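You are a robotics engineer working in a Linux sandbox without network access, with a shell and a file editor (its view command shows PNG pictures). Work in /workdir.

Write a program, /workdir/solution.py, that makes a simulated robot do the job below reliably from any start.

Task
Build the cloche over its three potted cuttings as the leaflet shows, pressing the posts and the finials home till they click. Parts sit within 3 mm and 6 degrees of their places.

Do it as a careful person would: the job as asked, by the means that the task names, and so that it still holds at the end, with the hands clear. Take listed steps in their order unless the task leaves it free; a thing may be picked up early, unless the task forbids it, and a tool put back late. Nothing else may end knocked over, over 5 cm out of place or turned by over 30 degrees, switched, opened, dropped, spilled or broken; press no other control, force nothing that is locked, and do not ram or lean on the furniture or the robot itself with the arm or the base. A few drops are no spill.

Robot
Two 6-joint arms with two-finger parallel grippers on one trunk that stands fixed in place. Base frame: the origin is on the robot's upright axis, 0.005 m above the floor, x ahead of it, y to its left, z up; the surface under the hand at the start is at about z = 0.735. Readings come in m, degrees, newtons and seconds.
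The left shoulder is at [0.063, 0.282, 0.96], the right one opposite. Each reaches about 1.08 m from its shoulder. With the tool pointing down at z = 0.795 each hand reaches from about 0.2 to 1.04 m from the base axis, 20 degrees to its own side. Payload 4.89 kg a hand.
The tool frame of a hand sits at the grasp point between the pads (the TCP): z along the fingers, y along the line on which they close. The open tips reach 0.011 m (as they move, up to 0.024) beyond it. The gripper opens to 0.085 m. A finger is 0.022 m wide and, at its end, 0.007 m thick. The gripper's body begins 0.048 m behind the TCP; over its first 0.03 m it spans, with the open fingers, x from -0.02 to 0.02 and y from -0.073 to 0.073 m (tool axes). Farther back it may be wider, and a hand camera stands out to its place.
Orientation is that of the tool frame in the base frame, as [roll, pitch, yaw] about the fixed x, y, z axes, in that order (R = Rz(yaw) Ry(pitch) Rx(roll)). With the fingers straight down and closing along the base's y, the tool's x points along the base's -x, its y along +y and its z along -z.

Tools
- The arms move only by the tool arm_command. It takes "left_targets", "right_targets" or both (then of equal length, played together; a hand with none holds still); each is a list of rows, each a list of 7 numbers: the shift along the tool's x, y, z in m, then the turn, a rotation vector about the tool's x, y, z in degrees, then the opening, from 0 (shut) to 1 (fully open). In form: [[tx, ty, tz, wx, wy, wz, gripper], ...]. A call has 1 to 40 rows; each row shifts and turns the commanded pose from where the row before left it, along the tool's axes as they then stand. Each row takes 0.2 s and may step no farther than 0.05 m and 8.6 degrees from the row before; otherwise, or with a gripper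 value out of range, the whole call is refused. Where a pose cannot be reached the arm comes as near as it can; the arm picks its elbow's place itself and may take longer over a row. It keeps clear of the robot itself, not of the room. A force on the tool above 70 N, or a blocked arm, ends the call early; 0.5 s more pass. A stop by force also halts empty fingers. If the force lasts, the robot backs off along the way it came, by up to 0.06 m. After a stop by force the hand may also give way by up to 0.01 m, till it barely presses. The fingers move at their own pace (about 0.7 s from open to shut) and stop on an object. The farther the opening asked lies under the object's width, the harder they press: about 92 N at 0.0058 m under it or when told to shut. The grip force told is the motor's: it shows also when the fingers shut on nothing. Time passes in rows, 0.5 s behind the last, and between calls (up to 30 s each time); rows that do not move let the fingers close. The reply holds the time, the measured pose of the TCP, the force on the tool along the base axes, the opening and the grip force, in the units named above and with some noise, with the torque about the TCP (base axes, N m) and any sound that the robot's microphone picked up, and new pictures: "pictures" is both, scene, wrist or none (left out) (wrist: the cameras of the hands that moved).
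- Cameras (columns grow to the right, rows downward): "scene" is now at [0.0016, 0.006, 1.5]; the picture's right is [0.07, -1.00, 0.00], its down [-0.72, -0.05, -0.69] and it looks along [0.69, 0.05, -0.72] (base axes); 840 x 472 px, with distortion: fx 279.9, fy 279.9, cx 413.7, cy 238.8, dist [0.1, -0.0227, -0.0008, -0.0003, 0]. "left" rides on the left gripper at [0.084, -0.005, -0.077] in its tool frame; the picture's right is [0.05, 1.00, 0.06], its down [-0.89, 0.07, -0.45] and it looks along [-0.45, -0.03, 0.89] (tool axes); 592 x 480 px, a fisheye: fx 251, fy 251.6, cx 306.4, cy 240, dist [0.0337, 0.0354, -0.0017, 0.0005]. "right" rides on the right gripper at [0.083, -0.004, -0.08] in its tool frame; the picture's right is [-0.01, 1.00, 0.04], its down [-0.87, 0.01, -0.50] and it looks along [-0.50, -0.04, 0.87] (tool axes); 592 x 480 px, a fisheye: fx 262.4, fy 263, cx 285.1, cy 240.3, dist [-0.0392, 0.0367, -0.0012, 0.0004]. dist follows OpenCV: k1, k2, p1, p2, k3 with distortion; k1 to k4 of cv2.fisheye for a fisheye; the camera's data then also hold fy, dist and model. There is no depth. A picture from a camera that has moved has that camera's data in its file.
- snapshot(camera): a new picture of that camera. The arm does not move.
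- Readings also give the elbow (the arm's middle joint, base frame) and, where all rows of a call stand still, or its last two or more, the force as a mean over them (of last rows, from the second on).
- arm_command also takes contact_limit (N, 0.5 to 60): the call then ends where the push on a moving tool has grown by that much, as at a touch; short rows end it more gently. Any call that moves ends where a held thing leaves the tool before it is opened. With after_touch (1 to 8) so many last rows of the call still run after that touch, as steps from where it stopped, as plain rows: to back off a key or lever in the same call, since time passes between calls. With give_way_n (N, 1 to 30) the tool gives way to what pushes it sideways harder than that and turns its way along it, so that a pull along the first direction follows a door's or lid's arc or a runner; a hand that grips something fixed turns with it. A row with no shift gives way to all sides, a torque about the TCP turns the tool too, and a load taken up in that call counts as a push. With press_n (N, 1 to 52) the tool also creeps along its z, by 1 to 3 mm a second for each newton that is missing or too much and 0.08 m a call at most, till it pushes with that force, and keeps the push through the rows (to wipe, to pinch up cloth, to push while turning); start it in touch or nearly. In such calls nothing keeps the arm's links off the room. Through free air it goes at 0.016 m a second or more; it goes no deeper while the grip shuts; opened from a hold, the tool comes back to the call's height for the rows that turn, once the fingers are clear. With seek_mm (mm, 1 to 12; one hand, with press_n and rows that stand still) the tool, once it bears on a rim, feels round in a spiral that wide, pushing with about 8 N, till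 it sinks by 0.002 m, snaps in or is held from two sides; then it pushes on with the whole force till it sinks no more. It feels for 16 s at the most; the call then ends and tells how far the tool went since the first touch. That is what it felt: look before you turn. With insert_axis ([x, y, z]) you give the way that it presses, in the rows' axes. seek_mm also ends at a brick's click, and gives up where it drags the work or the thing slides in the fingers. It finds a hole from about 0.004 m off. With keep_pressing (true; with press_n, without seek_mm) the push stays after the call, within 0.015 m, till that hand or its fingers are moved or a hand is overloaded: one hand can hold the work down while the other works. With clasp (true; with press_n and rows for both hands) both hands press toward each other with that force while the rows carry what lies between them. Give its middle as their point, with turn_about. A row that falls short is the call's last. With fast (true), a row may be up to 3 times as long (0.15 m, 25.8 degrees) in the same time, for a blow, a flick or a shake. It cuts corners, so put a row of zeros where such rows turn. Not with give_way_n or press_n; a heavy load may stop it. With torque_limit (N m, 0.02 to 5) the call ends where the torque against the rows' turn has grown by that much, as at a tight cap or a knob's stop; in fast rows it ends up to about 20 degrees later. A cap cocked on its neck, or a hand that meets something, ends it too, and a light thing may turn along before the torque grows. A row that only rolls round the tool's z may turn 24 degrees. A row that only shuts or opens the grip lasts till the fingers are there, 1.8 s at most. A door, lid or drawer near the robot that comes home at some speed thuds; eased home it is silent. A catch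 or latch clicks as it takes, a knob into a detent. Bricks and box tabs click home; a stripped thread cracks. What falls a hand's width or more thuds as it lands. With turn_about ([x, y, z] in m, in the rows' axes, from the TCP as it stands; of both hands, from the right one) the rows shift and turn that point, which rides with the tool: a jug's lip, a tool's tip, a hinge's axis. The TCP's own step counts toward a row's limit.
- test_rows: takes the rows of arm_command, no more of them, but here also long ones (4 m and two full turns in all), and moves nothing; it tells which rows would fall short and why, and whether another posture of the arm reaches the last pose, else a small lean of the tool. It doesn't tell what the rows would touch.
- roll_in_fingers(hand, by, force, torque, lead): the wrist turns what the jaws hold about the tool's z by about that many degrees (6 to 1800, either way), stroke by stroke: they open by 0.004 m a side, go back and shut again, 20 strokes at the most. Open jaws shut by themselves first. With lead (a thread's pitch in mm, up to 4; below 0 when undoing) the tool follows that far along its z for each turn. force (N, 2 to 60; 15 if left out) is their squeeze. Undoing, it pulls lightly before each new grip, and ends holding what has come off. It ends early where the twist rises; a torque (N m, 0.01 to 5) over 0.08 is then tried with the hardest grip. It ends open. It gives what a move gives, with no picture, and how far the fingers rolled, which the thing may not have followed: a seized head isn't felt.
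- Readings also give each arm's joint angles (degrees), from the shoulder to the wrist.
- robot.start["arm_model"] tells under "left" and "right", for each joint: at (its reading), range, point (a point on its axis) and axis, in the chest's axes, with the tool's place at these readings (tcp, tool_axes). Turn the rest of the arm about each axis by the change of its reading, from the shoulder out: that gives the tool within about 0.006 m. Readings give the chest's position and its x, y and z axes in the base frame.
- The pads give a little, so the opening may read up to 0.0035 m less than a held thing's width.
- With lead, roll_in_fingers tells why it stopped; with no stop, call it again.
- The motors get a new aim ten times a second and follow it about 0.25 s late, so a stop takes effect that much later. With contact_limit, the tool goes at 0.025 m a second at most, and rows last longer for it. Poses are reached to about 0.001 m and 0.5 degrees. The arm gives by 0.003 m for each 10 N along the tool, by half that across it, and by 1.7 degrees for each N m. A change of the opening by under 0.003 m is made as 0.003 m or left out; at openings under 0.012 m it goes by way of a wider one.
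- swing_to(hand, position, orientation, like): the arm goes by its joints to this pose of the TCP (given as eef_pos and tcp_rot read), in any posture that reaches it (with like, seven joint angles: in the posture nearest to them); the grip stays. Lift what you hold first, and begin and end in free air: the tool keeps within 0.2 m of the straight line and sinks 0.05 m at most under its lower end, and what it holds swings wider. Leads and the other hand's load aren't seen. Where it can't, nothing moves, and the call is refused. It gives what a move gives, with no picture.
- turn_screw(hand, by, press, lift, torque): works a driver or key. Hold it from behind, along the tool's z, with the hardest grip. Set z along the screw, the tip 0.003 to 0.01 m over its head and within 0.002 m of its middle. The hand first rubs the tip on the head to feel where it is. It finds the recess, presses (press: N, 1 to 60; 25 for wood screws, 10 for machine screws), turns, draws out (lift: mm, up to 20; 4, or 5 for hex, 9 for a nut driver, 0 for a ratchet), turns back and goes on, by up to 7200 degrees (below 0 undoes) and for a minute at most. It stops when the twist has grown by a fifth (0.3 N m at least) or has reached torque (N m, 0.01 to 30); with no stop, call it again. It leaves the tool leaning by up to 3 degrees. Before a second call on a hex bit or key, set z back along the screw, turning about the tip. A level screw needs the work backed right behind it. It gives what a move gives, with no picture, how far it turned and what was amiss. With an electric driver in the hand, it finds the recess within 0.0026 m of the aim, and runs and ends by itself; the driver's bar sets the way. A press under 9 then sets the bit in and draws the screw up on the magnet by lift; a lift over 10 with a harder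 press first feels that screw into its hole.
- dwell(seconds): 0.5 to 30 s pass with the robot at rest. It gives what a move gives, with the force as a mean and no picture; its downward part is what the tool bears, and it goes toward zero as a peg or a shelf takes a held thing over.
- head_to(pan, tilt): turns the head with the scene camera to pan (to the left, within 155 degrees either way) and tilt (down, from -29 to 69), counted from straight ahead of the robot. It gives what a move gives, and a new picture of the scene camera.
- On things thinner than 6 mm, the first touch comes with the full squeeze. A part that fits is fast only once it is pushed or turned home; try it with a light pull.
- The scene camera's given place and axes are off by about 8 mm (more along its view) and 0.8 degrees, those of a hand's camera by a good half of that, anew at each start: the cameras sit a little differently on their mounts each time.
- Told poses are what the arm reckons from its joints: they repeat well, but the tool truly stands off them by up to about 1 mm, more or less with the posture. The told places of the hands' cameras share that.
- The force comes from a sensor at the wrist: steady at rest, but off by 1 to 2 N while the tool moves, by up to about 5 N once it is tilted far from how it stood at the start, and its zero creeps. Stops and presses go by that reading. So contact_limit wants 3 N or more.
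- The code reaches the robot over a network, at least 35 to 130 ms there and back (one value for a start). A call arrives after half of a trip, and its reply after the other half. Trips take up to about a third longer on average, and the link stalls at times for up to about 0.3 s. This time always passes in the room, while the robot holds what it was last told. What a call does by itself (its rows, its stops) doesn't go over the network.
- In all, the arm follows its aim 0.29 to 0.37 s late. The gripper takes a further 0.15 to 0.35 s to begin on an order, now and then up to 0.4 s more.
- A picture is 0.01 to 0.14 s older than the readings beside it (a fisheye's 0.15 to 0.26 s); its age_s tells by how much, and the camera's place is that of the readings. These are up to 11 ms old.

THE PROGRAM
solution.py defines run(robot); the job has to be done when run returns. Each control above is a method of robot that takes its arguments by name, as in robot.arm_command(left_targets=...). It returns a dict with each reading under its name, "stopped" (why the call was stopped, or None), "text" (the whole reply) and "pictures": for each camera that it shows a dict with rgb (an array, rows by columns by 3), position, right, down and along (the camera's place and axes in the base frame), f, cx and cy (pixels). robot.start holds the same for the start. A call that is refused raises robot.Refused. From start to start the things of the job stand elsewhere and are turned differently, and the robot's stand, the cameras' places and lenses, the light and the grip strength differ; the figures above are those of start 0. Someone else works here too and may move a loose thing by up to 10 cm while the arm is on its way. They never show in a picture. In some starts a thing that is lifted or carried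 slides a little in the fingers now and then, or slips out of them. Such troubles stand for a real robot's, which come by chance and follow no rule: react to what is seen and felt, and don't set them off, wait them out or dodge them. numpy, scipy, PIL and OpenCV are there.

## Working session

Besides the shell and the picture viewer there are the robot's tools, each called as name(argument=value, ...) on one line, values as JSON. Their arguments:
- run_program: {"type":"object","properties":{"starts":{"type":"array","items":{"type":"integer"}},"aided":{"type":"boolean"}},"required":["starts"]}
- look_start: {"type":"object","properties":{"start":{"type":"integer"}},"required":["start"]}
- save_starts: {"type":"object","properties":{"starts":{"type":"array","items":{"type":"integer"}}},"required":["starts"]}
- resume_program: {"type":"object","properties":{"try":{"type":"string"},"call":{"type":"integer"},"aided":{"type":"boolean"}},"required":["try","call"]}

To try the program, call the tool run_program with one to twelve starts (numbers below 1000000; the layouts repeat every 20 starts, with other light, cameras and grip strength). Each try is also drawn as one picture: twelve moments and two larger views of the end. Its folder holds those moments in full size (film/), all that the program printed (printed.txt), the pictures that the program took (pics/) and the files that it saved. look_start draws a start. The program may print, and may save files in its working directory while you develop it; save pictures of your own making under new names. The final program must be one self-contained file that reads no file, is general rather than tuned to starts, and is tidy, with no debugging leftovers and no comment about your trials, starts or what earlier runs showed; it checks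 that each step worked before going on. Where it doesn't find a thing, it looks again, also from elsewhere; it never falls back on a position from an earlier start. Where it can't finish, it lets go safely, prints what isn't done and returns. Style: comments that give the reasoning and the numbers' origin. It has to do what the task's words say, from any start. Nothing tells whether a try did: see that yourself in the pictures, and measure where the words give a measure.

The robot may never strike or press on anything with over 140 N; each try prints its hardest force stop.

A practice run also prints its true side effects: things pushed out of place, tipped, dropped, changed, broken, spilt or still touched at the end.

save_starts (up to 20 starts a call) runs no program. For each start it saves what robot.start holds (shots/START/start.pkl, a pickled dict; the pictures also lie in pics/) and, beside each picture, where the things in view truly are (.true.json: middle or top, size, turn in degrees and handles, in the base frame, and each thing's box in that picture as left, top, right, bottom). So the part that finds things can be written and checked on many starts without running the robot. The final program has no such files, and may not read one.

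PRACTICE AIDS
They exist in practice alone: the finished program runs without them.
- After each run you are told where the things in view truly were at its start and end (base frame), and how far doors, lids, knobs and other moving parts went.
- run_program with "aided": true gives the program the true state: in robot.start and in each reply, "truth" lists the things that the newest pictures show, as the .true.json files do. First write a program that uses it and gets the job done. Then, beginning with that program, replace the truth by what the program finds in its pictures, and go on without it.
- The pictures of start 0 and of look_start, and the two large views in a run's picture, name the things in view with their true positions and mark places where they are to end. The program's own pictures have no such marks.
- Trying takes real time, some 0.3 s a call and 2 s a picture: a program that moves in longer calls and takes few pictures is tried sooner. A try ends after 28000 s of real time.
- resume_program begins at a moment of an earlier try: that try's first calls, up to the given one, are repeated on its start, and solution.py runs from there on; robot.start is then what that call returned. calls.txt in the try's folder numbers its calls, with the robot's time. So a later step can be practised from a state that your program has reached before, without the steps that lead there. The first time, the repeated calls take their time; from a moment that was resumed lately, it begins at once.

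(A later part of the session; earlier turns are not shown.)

run_program(starts=[160,164,176,179,161,163,167,170,173,178])

```text
start 160: the program ran to its end; ended at 1053 s after 544 calls; force stops 0; side effects: none; picture: runs/035_start160/film.png
truly, at the start (base frame, m): cloche base middle [0.727, 0.09, 0.747], turned -74.0 degrees; potted coleus cutting middle [0.866, 0.036, 0.776], turned -39.0 degrees; potted coleus cutting middle [0.569, 0.085, 0.776], turned -111.0 degrees; potted coleus cutting middle [0.865, -0.049, 0.776], turned -126.0 degrees; short acrylic pane middle [0.693, 0.383, 0.793], turned 55.0 degrees; short acrylic pane middle [0.72, 0.364, 0.793], turned 55.0 degrees; long acrylic pane middle [0.748, 0.345, 0.793], turned 55.0 degrees; long acrylic pane middle [0.775, 0.326, 0.793], turned 55.0 degrees; cloche top frame middle [0.685, -0.192, 0.742], turned -68.0 degrees; cloche roof middle [0.952, -0.165, 0.773], turned -172.0 degrees; grooved post middle [0.602, 0.443, 0.806], turned 163.0 degrees; grooved post middle [0.596, 0.396, 0.806], turned 167.0 degrees; grooved post middle [0.589, 0.35, 0.806], turned -126.0 degrees; grooved post middle [0.582, 0.304, 0.806], turned 105.0 degrees; brass finial middle [0.557, -0.197, 0.742], turned -154.0 degrees; brass finial middle [0.777, -0.431, 0.742], turned -10.0 degrees
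truly, at the end (base frame, m): cloche base middle [0.726, 0.092, 0.747], turned -74.0 degrees; potted coleus cutting middle [0.713, 0.139, 0.784], turned -129.0 degrees; potted coleus cutting middle [0.739, 0.046, 0.784], turned 145.0 degrees; potted coleus cutting middle [0.727, 0.093, 0.784], turned 115.0 degrees; short acrylic pane middle [0.704, 0.173, 0.81], turned 16.0 degrees; short acrylic pane middle [0.748, 0.011, 0.81], turned 16.0 degrees; long acrylic pane middle [0.673, 0.077, 0.81], turned -74.0 degrees; long acrylic pane middle [0.781, 0.107, 0.81], turned -74.0 degrees; cloche top frame middle [0.727, 0.092, 0.869], turned 106.0 degrees; cloche roof middle [0.727, 0.093, 0.906], turned -74.0 degrees; grooved post middle [0.695, -0.004, 0.809], turned 106.0 degrees; grooved post middle [0.65, 0.158, 0.809], turned 106.0 degrees; grooved post middle [0.758, 0.188, 0.809], turned -164.0 degrees; grooved post middle [0.803, 0.026, 0.809], turned -164.0 degrees; brass finial middle [0.706, 0.165, 0.94], turned -6.0 degrees; brass finial middle [0.748, 0.021, 0.94], turned -51.0 degrees
Setback: the fingers shut to 16.7 mm on the roof.
Setback: the right arm was stopped: stopped in row 5 (right hand): the held thing left the tool; the commanded pose is now the measured one.
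The cloche is built.

start 164: the program ran to its end; ended at 788 s after 442 calls; force stops 0; side effects: none; picture: runs/035_start164/film.png
truly, at the start (base frame, m): cloche base middle [0.823, -0.025, 0.745], turned 10.0 degrees; potted coleus cutting middle [0.648, 0.059, 0.775], turned -119.0 degrees; potted coleus cutting middle [0.617, -0.034, 0.775], turned -80.0 degrees; potted coleus cutting middle [0.61, -0.089, 0.775], turned 45.0 degrees; short acrylic pane middle [0.929, -0.379, 0.792], turned -103.0 degrees; short acrylic pane middle [0.895, -0.372, 0.792], turned -103.0 degrees; long acrylic pane middle [0.862, -0.364, 0.792], turned -103.0 degrees; long acrylic pane middle [0.829, -0.356, 0.792], turned -103.0 degrees; cloche top frame middle [0.7, -0.271, 0.74], turned -106.0 degrees; cloche roof middle [0.891, 0.193, 0.771], turned 88.0 degrees; grooved post middle [0.632, 0.298, 0.805], turned 114.0 degrees; grooved post middle [0.65, 0.254, 0.805], turned 32.0 degrees; grooved post middle [0.667, 0.21, 0.805], turned 131.0 degrees; grooved post middle [0.685, 0.166, 0.805], turned 80.0 degrees; brass finial middle [0.636, -0.495, 0.74], turned 88.0 degrees; brass finial middle [0.715, -0.428, 0.74], turned -80.0 degrees
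truly, at the end (base frame, m): cloche base middle [0.733, -0.062, 0.745], turned -2.0 degrees; potted coleus cutting middle [0.685, -0.062, 0.783], turned -121.0 degrees; potted coleus cutting middle [0.733, -0.062, 0.783], turned 173.0 degrees; potted coleus cutting middle [0.782, -0.063, 0.783], turned 43.0 degrees; short acrylic pane middle [0.819, -0.064, 0.809], turned -92.0 degrees; short acrylic pane middle [0.648, -0.06, 0.809], turned -91.0 degrees; long acrylic pane middle [0.735, -0.006, 0.809], turned 178.0 degrees; long acrylic pane middle [0.731, -0.119, 0.809], turned 178.0 degrees; cloche top frame middle [0.733, -0.063, 0.869], turned 178.0 degrees; cloche roof middle [0.733, -0.062, 0.907], turned 178.0 degrees; grooved post middle [0.65, -0.003, 0.808], turned 88.0 degrees; grooved post middle [0.646, -0.117, 0.808], turned 88.0 degrees; grooved post middle [0.82, -0.008, 0.808], turned 88.0 degrees; grooved post middle [0.817, -0.121, 0.808], turned -2.0 degrees; brass finial middle [0.809, -0.064, 0.941], turned -47.0 degrees; brass finial middle [0.658, -0.06, 0.941], turned -169.0 degrees
The cloche is built.

start 176: the program ran to its end; ended at 811 s after 443 calls; force stops 0; side effects: none; picture: runs/035_start176/film.png
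truly, at the start (base frame, m): cloche base middle [0.793, 0.09, 0.745], turned -75.0 degrees; potted coleus cutting middle [0.641, 0.138, 0.775], turned -178.0 degrees; potted coleus cutting middle [0.887, -0.068, 0.775], turned -8.0 degrees; potted coleus cutting middle [0.624, 0.027, 0.775], turned -41.0 degrees; short acrylic pane middle [0.848, 0.332, 0.791], turned 93.0 degrees; short acrylic pane middle [0.882, 0.334, 0.791], turned 93.0 degrees; long acrylic pane middle [0.916, 0.336, 0.791], turned 93.0 degrees; long acrylic pane middle [0.95, 0.338, 0.791], turned 93.0 degrees; cloche top frame middle [0.673, -0.185, 0.739], turned -98.0 degrees; cloche roof middle [0.882, -0.226, 0.771], turned 105.0 degrees; grooved post middle [0.731, 0.46, 0.805], turned 29.0 degrees; grooved post middle [0.737, 0.413, 0.805], turned 86.0 degrees; grooved post middle [0.742, 0.366, 0.805], turned 17.0 degrees; grooved post middle [0.747, 0.319, 0.805], turned -152.0 degrees; brass finial middle [0.737, -0.33, 0.74], turned -137.0 degrees; brass finial middle [0.677, -0.318, 0.74], turned -82.0 degrees
truly, at the end (base frame, m): cloche base middle [0.735, 0.071, 0.745], turned -75.0 degrees; potted coleus cutting middle [0.736, 0.071, 0.782], turned 93.0 degrees; potted coleus cutting middle [0.723, 0.118, 0.782], turned 66.0 degrees; potted coleus cutting middle [0.749, 0.023, 0.782], turned -146.0 degrees; short acrylic pane middle [0.713, 0.153, 0.809], turned 15.0 degrees; short acrylic pane middle [0.758, -0.011, 0.809], turned 16.0 degrees; long acrylic pane middle [0.681, 0.055, 0.809], turned -75.0 degrees; long acrylic pane middle [0.79, 0.086, 0.809], turned -75.0 degrees; cloche top frame middle [0.736, 0.071, 0.868], turned -75.0 degrees; cloche roof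 middle [0.737, 0.072, 0.907], turned -75.0 degrees; grooved post middle [0.703, -0.026, 0.808], turned 15.0 degrees; grooved post middle [0.658, 0.138, 0.808], turned 16.0 degrees; grooved post middle [0.768, 0.168, 0.808], turned 105.0 degrees; grooved post middle [0.813, 0.004, 0.808], turned -164.0 degrees; brass finial middle [0.757, -0.001, 0.941], turned 61.0 degrees; brass finial middle [0.716, 0.146, 0.941], turned 99.0 degrees
The cloche is built.

start 179: the program ran to its end; ended at 833 s after 441 calls; force stops 0; side effects: none; picture: runs/035_start179/film.png
truly, at the start (base frame, m): cloche base middle [0.788, 0.103, 0.747], turned -2.0 degrees; potted coleus cutting middle [0.922, 0.254, 0.777], turned 46.0 degrees; potted coleus cutting middle [0.913, -0.096, 0.777], turned -120.0 degrees; potted coleus cutting middle [0.639, 0.176, 0.777], turned -27.0 degrees; short acrylic pane middle [0.862, -0.255, 0.794], turned 106.0 degrees; short acrylic pane middle [0.895, -0.246, 0.794], turned 106.0 degrees; long acrylic pane middle [0.928, -0.237, 0.794], turned 106.0 degrees; long acrylic pane middle [0.96, -0.228, 0.794], turned 106.0 degrees; cloche top frame middle [0.74, -0.099, 0.742], turned -114.0 degrees; cloche roof middle [0.798, 0.292, 0.774], turned -96.0 degrees; grooved post middle [0.613, 0.45, 0.807], turned 78.0 degrees; grooved post middle [0.62, 0.403, 0.807], turned 41.0 degrees; grooved post middle [0.628, 0.356, 0.807], turned -139.0 degrees; grooved post middle [0.635, 0.309, 0.807], turned 41.0 degrees; brass finial middle [0.688, -0.255, 0.743], turned 93.0 degrees; brass finial middle [0.614, -0.197, 0.743], turned 152.0 degrees
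truly, at the end (base frame, m): cloche base middle [0.739, 0.104, 0.747], turned -14.0 degrees; potted coleus cutting middle [0.739, 0.105, 0.785], turned -9.0 degrees; potted coleus cutting middle [0.692, 0.116, 0.785], turned -74.0 degrees; potted coleus cutting middle [0.787, 0.091, 0.785], turned -132.0 degrees; short acrylic pane middle [0.657, 0.125, 0.811], turned -104.0 degrees; short acrylic pane middle [0.822, 0.084, 0.811], turned -104.0 degrees; long acrylic pane middle [0.726, 0.048, 0.811], turned 166.0 degrees; long acrylic pane middle [0.754, 0.159, 0.811], turned 166.0 degrees; cloche top frame middle [0.74, 0.104, 0.871], turned 166.0 degrees; cloche roof middle [0.74, 0.103, 0.909], turned 166.0 degrees; grooved post middle [0.643, 0.069, 0.81], turned -14.0 degrees; grooved post middle [0.808, 0.028, 0.81], turned -104.0 degrees; grooved post middle [0.836, 0.138, 0.81], turned -14.0 degrees; grooved post middle [0.67, 0.18, 0.81], turned 76.0 degrees; brass finial middle [0.666, 0.122, 0.944], turned 166.0 degrees; brass finial middle [0.813, 0.085, 0.944], turned 166.0 degrees
The cloche is built.

start 161: the program ran to its end; ended at 962 s after 528 calls; force stops 0; side effects: none; picture: runs/035_start161/film.png
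truly, at the start (base frame, m): cloche base middle [0.64, 0.061, 0.742], turned -74.0 degrees; potted coleus cutting middle [0.509, 0.057, 0.771], turned 30.0 degrees; potted coleus cutting middle [0.832, 0.034, 0.771], turned 126.0 degrees; potted coleus cutting middle [0.688, -0.358, 0.771], turned -86.0 degrees; short acrylic pane middle [0.602, 0.305, 0.787], turned -76.0 degrees; short acrylic pane middle [0.634, 0.312, 0.787], turned 104.0 degrees; long acrylic pane middle [0.666, 0.32, 0.787], turned 104.0 degrees; long acrylic pane middle [0.699, 0.328, 0.787], turned 104.0 degrees; cloche top frame middle [0.581, -0.207, 0.737], turned -102.0 degrees; cloche roof middle [0.792, -0.191, 0.768], turned -173.0 degrees; grooved post middle [0.519, 0.365, 0.8], turned -102.0 degrees; grooved post middle [0.516, 0.319, 0.8], turned 134.0 degrees; grooved post middle [0.513, 0.273, 0.8], turned -68.0 degrees; grooved post middle [0.51, 0.227, 0.8], turned -151.0 degrees; brass finial middle [0.579, -0.37, 0.738], turned 144.0 degrees; brass finial middle [0.529, -0.045, 0.738], turned -60.0 degrees
truly, at the end (base frame, m): cloche base middle [0.639, 0.062, 0.742], turned -74.0 degrees; potted coleus cutting middle [0.652, 0.016, 0.779], turned -14.0 degrees; potted coleus cutting middle [0.627, 0.109, 0.779], turned 7.0 degrees; potted coleus cutting middle [0.64, 0.063, 0.779], turned 19.0 degrees; short acrylic pane middle [0.662, -0.018, 0.804], turned 16.0 degrees; short acrylic pane middle [0.617, 0.142, 0.804], turned -164.0 degrees; long acrylic pane middle [0.586, 0.047, 0.804], turned 106.0 degrees; long acrylic pane middle [0.693, 0.078, 0.804], turned 106.0 degrees; cloche top frame middle [0.64, 0.062, 0.863], turned -74.0 degrees; cloche roof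 middle [0.64, 0.061, 0.9], turned -74.0 degrees; grooved post middle [0.563, 0.127, 0.803], turned -164.0 degrees; grooved post middle [0.67, 0.157, 0.803], turned 106.0 degrees; grooved post middle [0.608, -0.033, 0.803], turned 16.0 degrees; grooved post middle [0.715, -0.003, 0.803], turned -164.0 degrees; brass finial middle [0.62, 0.132, 0.934], turned -74.0 degrees; brass finial middle [0.66, -0.011, 0.934], turned 70.0 degrees
Setback: the left arm was stopped: stopped in row 6 (left hand): the held thing left the tool; the commanded pose is now the measured one.
The cloche is built.

start 163: the program ran to its end; ended at 912 s after 481 calls; force stops 0; side effects: none; picture: runs/035_start163/film.png
truly, at the start (base frame, m): cloche base middle [0.702, 0.115, 0.749], turned -87.0 degrees; potted coleus cutting middle [0.513, 0.02, 0.779], turned -155.0 degrees; potted coleus cutting middle [0.485, 0.122, 0.779], turned -5.0 degrees; potted coleus cutting middle [0.491, -0.345, 0.779], turned 63.0 degrees; short acrylic pane middle [0.562, 0.32, 0.797], turned 118.0 degrees; short acrylic pane middle [0.593, 0.337, 0.797], turned 118.0 degrees; long acrylic pane middle [0.624, 0.354, 0.797], turned 118.0 degrees; long acrylic pane middle [0.655, 0.37, 0.797], turned 118.0 degrees; cloche top frame middle [0.535, -0.168, 0.743], turned -92.0 degrees; cloche roof middle [0.706, -0.213, 0.776], turned -106.0 degrees; grooved post middle [0.419, 0.384, 0.81], turned -47.0 degrees; grooved post middle [0.429, 0.336, 0.81], turned -134.0 degrees; grooved post middle [0.439, 0.288, 0.81], turned 82.0 degrees; grooved post middle [0.449, 0.24, 0.81], turned -116.0 degrees; brass finial middle [0.437, -0.21, 0.744], turned -108.0 degrees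; brass finial middle [0.587, -0.323, 0.744], turned -16.0 degrees
truly, at the end (base frame, m): cloche base middle [0.702, 0.115, 0.749], turned -87.0 degrees; potted coleus cutting middle [0.699, 0.167, 0.787], turned 74.0 degrees; potted coleus cutting middle [0.706, 0.065, 0.787], turned 74.0 degrees; potted coleus cutting middle [0.701, 0.116, 0.787], turned 36.0 degrees; short acrylic pane middle [0.698, 0.203, 0.814], turned -177.0 degrees; short acrylic pane middle [0.708, 0.028, 0.814], turned -177.0 degrees; long acrylic pane middle [0.644, 0.112, 0.814], turned 93.0 degrees; long acrylic pane middle [0.761, 0.119, 0.814], turned 93.0 degrees; cloche top frame middle [0.703, 0.116, 0.876], turned 93.0 degrees; cloche roof middle [0.704, 0.116, 0.916], turned -87.0 degrees; grooved post middle [0.756, 0.207, 0.813], turned 3.0 degrees; grooved post middle [0.766, 0.031, 0.813], turned -177.0 degrees; grooved post middle [0.639, 0.2, 0.813], turned 3.0 degrees; grooved post middle [0.648, 0.024, 0.813], turned -87.0 degrees; brass finial middle [0.709, 0.038, 0.951], turned -50.0 degrees; brass finial middle [0.7, 0.195, 0.951], turned 90.0 degrees
Setback: the finial is not where it was.
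The cloche is built.

start 167: the program ran to its end; ended at 825 s after 447 calls; force stops 0; side effects: none; picture: runs/035_start167/film.png
truly, at the start (base frame, m): cloche base middle [0.661, -0.076, 0.747], turned -99.0 degrees; potted coleus cutting middle [0.798, 0.094, 0.778], turned 125.0 degrees; potted coleus cutting middle [0.487, -0.081, 0.778], turned 114.0 degrees; potted coleus cutting middle [0.622, 0.104, 0.778], turned 10.0 degrees; short acrylic pane middle [0.666, 0.199, 0.795], turned 71.0 degrees; short acrylic pane middle [0.699, 0.187, 0.795], turned 71.0 degrees; long acrylic pane middle [0.733, 0.176, 0.795], turned 71.0 degrees; long acrylic pane middle [0.766, 0.165, 0.795], turned 71.0 degrees; cloche top frame middle [0.56, -0.332, 0.742], turned -84.0 degrees; cloche roof middle [0.733, -0.341, 0.774], turned -87.0 degrees; grooved post middle [0.555, 0.169, 0.809], turned 172.0 degrees; grooved post middle [0.548, 0.121, 0.809], turned -53.0 degrees; grooved post middle [0.541, 0.072, 0.809], turned 93.0 degrees; grooved post middle [0.535, 0.024, 0.809], turned -86.0 degrees; brass finial middle [0.478, -0.518, 0.743], turned -128.0 degrees; brass finial middle [0.601, -0.49, 0.743], turned -3.0 degrees
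truly, at the end (base frame, m): cloche base middle [0.661, -0.076, 0.747], turned -99.0 degrees; potted coleus cutting middle [0.661, -0.076, 0.786], turned 41.0 degrees; potted coleus cutting middle [0.652, -0.127, 0.786], turned 0.0 degrees; potted coleus cutting middle [0.668, -0.027, 0.786], turned 136.0 degrees; short acrylic pane middle [0.675, 0.01, 0.813], turned -9.0 degrees; short acrylic pane middle [0.647, -0.163, 0.813], turned -9.0 degrees; long acrylic pane middle [0.603, -0.068, 0.813], turned -99.0 degrees; long acrylic pane middle [0.718, -0.086, 0.813], turned -99.0 degrees; cloche top frame middle [0.661, -0.076, 0.874], turned -99.0 degrees; cloche roof middle [0.662, -0.075, 0.914], turned 81.0 degrees; grooved post middle [0.617, 0.02, 0.812], turned 81.0 degrees; grooved post middle [0.733, 0.001, 0.812], turned -99.0 degrees; grooved post middle [0.704, -0.172, 0.812], turned 80.0 degrees; grooved post middle [0.589, -0.153, 0.812], turned -99.0 degrees; brass finial middle [0.65, -0.152, 0.949], turned 50.0 degrees; brass finial middle [0.674, 0.002, 0.949], turned 52.0 degrees
The cloche is built.

start 170: the program ran to its end; ended at 925 s after 475 calls; force stops 0; side effects: none; picture: runs/035_start170/film.png
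truly, at the start (base frame, m): cloche base middle [0.795, 0.021, 0.744], turned 98.0 degrees; potted coleus cutting middle [0.583, 0.101, 0.775], turned 119.0 degrees; potted coleus cutting middle [0.59, -0.083, 0.775], turned -66.0 degrees; potted coleus cutting middle [0.576, 0.016, 0.775], turned 131.0 degrees; short acrylic pane middle [0.774, 0.269, 0.792], turned 79.0 degrees; short acrylic pane middle [0.809, 0.262, 0.792], turned 79.0 degrees; long acrylic pane middle [0.843, 0.255, 0.792], turned 79.0 degrees; long acrylic pane middle [0.878, 0.248, 0.792], turned 79.0 degrees; cloche top frame middle [0.624, -0.236, 0.738], turned -85.0 degrees; cloche roof middle [0.84, -0.227, 0.771], turned 161.0 degrees; grooved post middle [0.59, 0.344, 0.806], turned -173.0 degrees; grooved post middle [0.591, 0.295, 0.806], turned 164.0 degrees; grooved post middle [0.591, 0.246, 0.806], turned -67.0 degrees; grooved post middle [0.591, 0.197, 0.806], turned 110.0 degrees; brass finial middle [0.779, -0.447, 0.739], turned -155.0 degrees; brass finial middle [0.634, -0.382, 0.739], turned 126.0 degrees
truly, at the end (base frame, m): cloche base middle [0.736, 0.041, 0.744], turned 99.0 degrees; potted coleus cutting middle [0.729, 0.092, 0.783], turned -23.0 degrees; potted coleus cutting middle [0.745, -0.009, 0.783], turned -41.0 degrees; potted coleus cutting middle [0.736, 0.041, 0.783], turned 34.0 degrees; short acrylic pane middle [0.723, 0.129, 0.81], turned 9.0 degrees; short acrylic pane middle [0.75, -0.046, 0.81], turned 9.0 degrees; long acrylic pane middle [0.677, 0.032, 0.81], turned -81.0 degrees; long acrylic pane middle [0.794, 0.05, 0.81], turned -81.0 degrees; cloche top frame middle [0.736, 0.042, 0.872], turned -81.0 degrees; cloche roof middle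 [0.735, 0.043, 0.912], turned -81.0 degrees; grooved post middle [0.664, 0.119, 0.809], turned -81.0 degrees; grooved post middle [0.78, 0.138, 0.809], turned 99.0 degrees; grooved post middle [0.808, -0.037, 0.809], turned -81.0 degrees; grooved post middle [0.691, -0.055, 0.809], turned 99.0 degrees; brass finial middle [0.748, -0.035, 0.947], turned 54.0 degrees; brass finial middle [0.723, 0.121, 0.947], turned -18.0 degrees
Setback: the fingers met something on their way to the frame.
The cloche is built.

start 173: the program ran to its end; ended at 1055 s after 481 calls; force stops 0; side effects: none; picture: runs/035_start173/film.png
truly, at the start (base frame, m): cloche base middle [0.701, 0.086, 0.748], turned -99.0 degrees; potted coleus cutting middle [0.571, 0.164, 0.778], turned 20.0 degrees; potted coleus cutting middle [0.58, 0.053, 0.778], turned -93.0 degrees; potted coleus cutting middle [0.839, 0.129, 0.778], turned -85.0 degrees; short acrylic pane middle [0.752, -0.216, 0.795], turned 104.0 degrees; short acrylic pane middle [0.786, -0.208, 0.795], turned 104.0 degrees; long acrylic pane middle [0.819, -0.199, 0.795], turned 104.0 degrees; long acrylic pane middle [0.853, -0.191, 0.795], turned 104.0 degrees; cloche top frame middle [0.618, -0.144, 0.743], turned -85.0 degrees; cloche roof middle [0.829, 0.307, 0.775], turned -120.0 degrees; grooved post middle [0.611, 0.426, 0.809], turned -23.0 degrees; grooved post middle [0.621, 0.38, 0.809], turned -20.0 degrees; grooved post middle [0.631, 0.333, 0.809], turned -121.0 degrees; grooved post middle [0.641, 0.286, 0.809], turned 145.0 degrees; brass finial middle [0.547, -0.019, 0.744], turned 20.0 degrees; brass finial middle [0.791, -0.363, 0.744], turned 33.0 degrees
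truly, at the end (base frame, m): cloche base middle [0.653, 0.088, 0.748], turned -86.0 degrees; potted coleus cutting middle [0.657, 0.039, 0.786], turned -36.0 degrees; potted coleus cutting middle [0.654, 0.088, 0.786], turned 0.0 degrees; potted coleus cutting middle [0.65, 0.137, 0.786], turned 23.0 degrees; short acrylic pane middle [0.659, 0.002, 0.813], turned -176.0 degrees; short acrylic pane middle [0.647, 0.174, 0.813], turned -176.0 degrees; long acrylic pane middle [0.596, 0.085, 0.813], turned -86.0 degrees; long acrylic pane middle [0.759, -0.023, 0.807], turned -32.0 degrees; cloche top frame middle [0.618, -0.144, 0.743], turned -85.0 degrees; cloche roof middle [0.829, 0.307, 0.775], turned -120.0 degrees; grooved post middle [0.601, -0.002, 0.812], turned -87.0 degrees; grooved post middle [0.59, 0.17, 0.812], turned -86.0 degrees; grooved post middle [0.705, 0.177, 0.812], turned -177.0 degrees; grooved post middle [0.716, 0.005, 0.812], turned 93.0 degrees; brass finial middle [0.774, 0.411, 0.743], turned -120.0 degrees; brass finial middle [0.791, -0.363, 0.744], turned 33.0 degrees
Setback: the right arm was stopped: stopped in row 7 (right hand): the held thing left the tool; the commanded pose is now the measured one.
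Setback: the long pane is not to be seen.
Setback: the long pane is not to be seen.
Setback: the long pane is not to be seen.
Setback: the long pane is not to be seen.
Setback: the long pane is not to be seen.
Setback: the long pane is not to be seen.
Setback: the long pane is not to be seen.
Setback: the long pane is not to be seen.
Giving up: the long pane is not to be seen.
Not built in: long pane, frame, roof, finial, finial.

start 178: the program ran to its end; ended at 839 s after 444 calls; force stops 0; side effects: none; picture: runs/035_start178/film.png
truly, at the start (base frame, m): cloche base middle [0.823, 0.023, 0.746], turned -104.0 degrees; potted coleus cutting middle [0.655, 0.103, 0.777], turned -109.0 degrees; potted coleus cutting middle [0.663, 0.04, 0.777], turned -133.0 degrees; potted coleus cutting middle [0.601, -0.055, 0.777], turned -72.0 degrees; short acrylic pane middle [0.765, 0.23, 0.794], turned 99.0 degrees; short acrylic pane middle [0.799, 0.235, 0.794], turned 99.0 degrees; long acrylic pane middle [0.834, 0.24, 0.794], turned 99.0 degrees; long acrylic pane middle [0.868, 0.245, 0.794], turned 99.0 degrees; cloche top frame middle [0.66, -0.229, 0.741], turned -104.0 degrees; cloche roof middle [0.905, -0.323, 0.773], turned -56.0 degrees; grooved post middle [0.659, 0.357, 0.807], turned 140.0 degrees; grooved post middle [0.657, 0.309, 0.807], turned -27.0 degrees; grooved post middle [0.655, 0.26, 0.807], turned -110.0 degrees; grooved post middle [0.654, 0.212, 0.807], turned -15.0 degrees; brass finial middle [0.709, -0.427, 0.742], turned -121.0 degrees; brass finial middle [0.586, -0.418, 0.742], turned 68.0 degrees
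truly, at the end (base frame, m): cloche base middle [0.742, 0.044, 0.746], turned -103.0 degrees; potted coleus cutting middle [0.741, 0.045, 0.784], turned 117.0 degrees; potted coleus cutting middle [0.731, -0.005, 0.784], turned 139.0 degrees; potted coleus cutting middle [0.753, 0.093, 0.784], turned -101.0 degrees; short acrylic pane middle [0.762, 0.129, 0.811], turned 167.0 degrees; short acrylic pane middle [0.722, -0.04, 0.811], turned 167.0 degrees; long acrylic pane middle [0.686, 0.057, 0.811], turned 77.0 degrees; long acrylic pane middle [0.798, 0.031, 0.811], turned 77.0 degrees; cloche top frame middle [0.742, 0.045, 0.872], turned -103.0 degrees; cloche roof middle [0.743, 0.046, 0.911], turned 77.0 degrees; grooved post middle [0.778, -0.053, 0.81], turned 76.0 degrees; grooved post middle [0.818, 0.116, 0.81], turned -13.0 degrees; grooved post middle [0.665, -0.027, 0.81], turned 167.0 degrees; grooved post middle [0.705, 0.142, 0.81], turned -13.0 degrees; brass finial middle [0.726, -0.03, 0.946], turned 53.0 degrees; brass finial middle [0.761, 0.121, 0.946], turned -40.0 degrees
Setback: the right arm was stopped: stopped in row 14 (right hand): the held thing left the tool; the commanded pose is now the measured one.
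The cloche is built.
```

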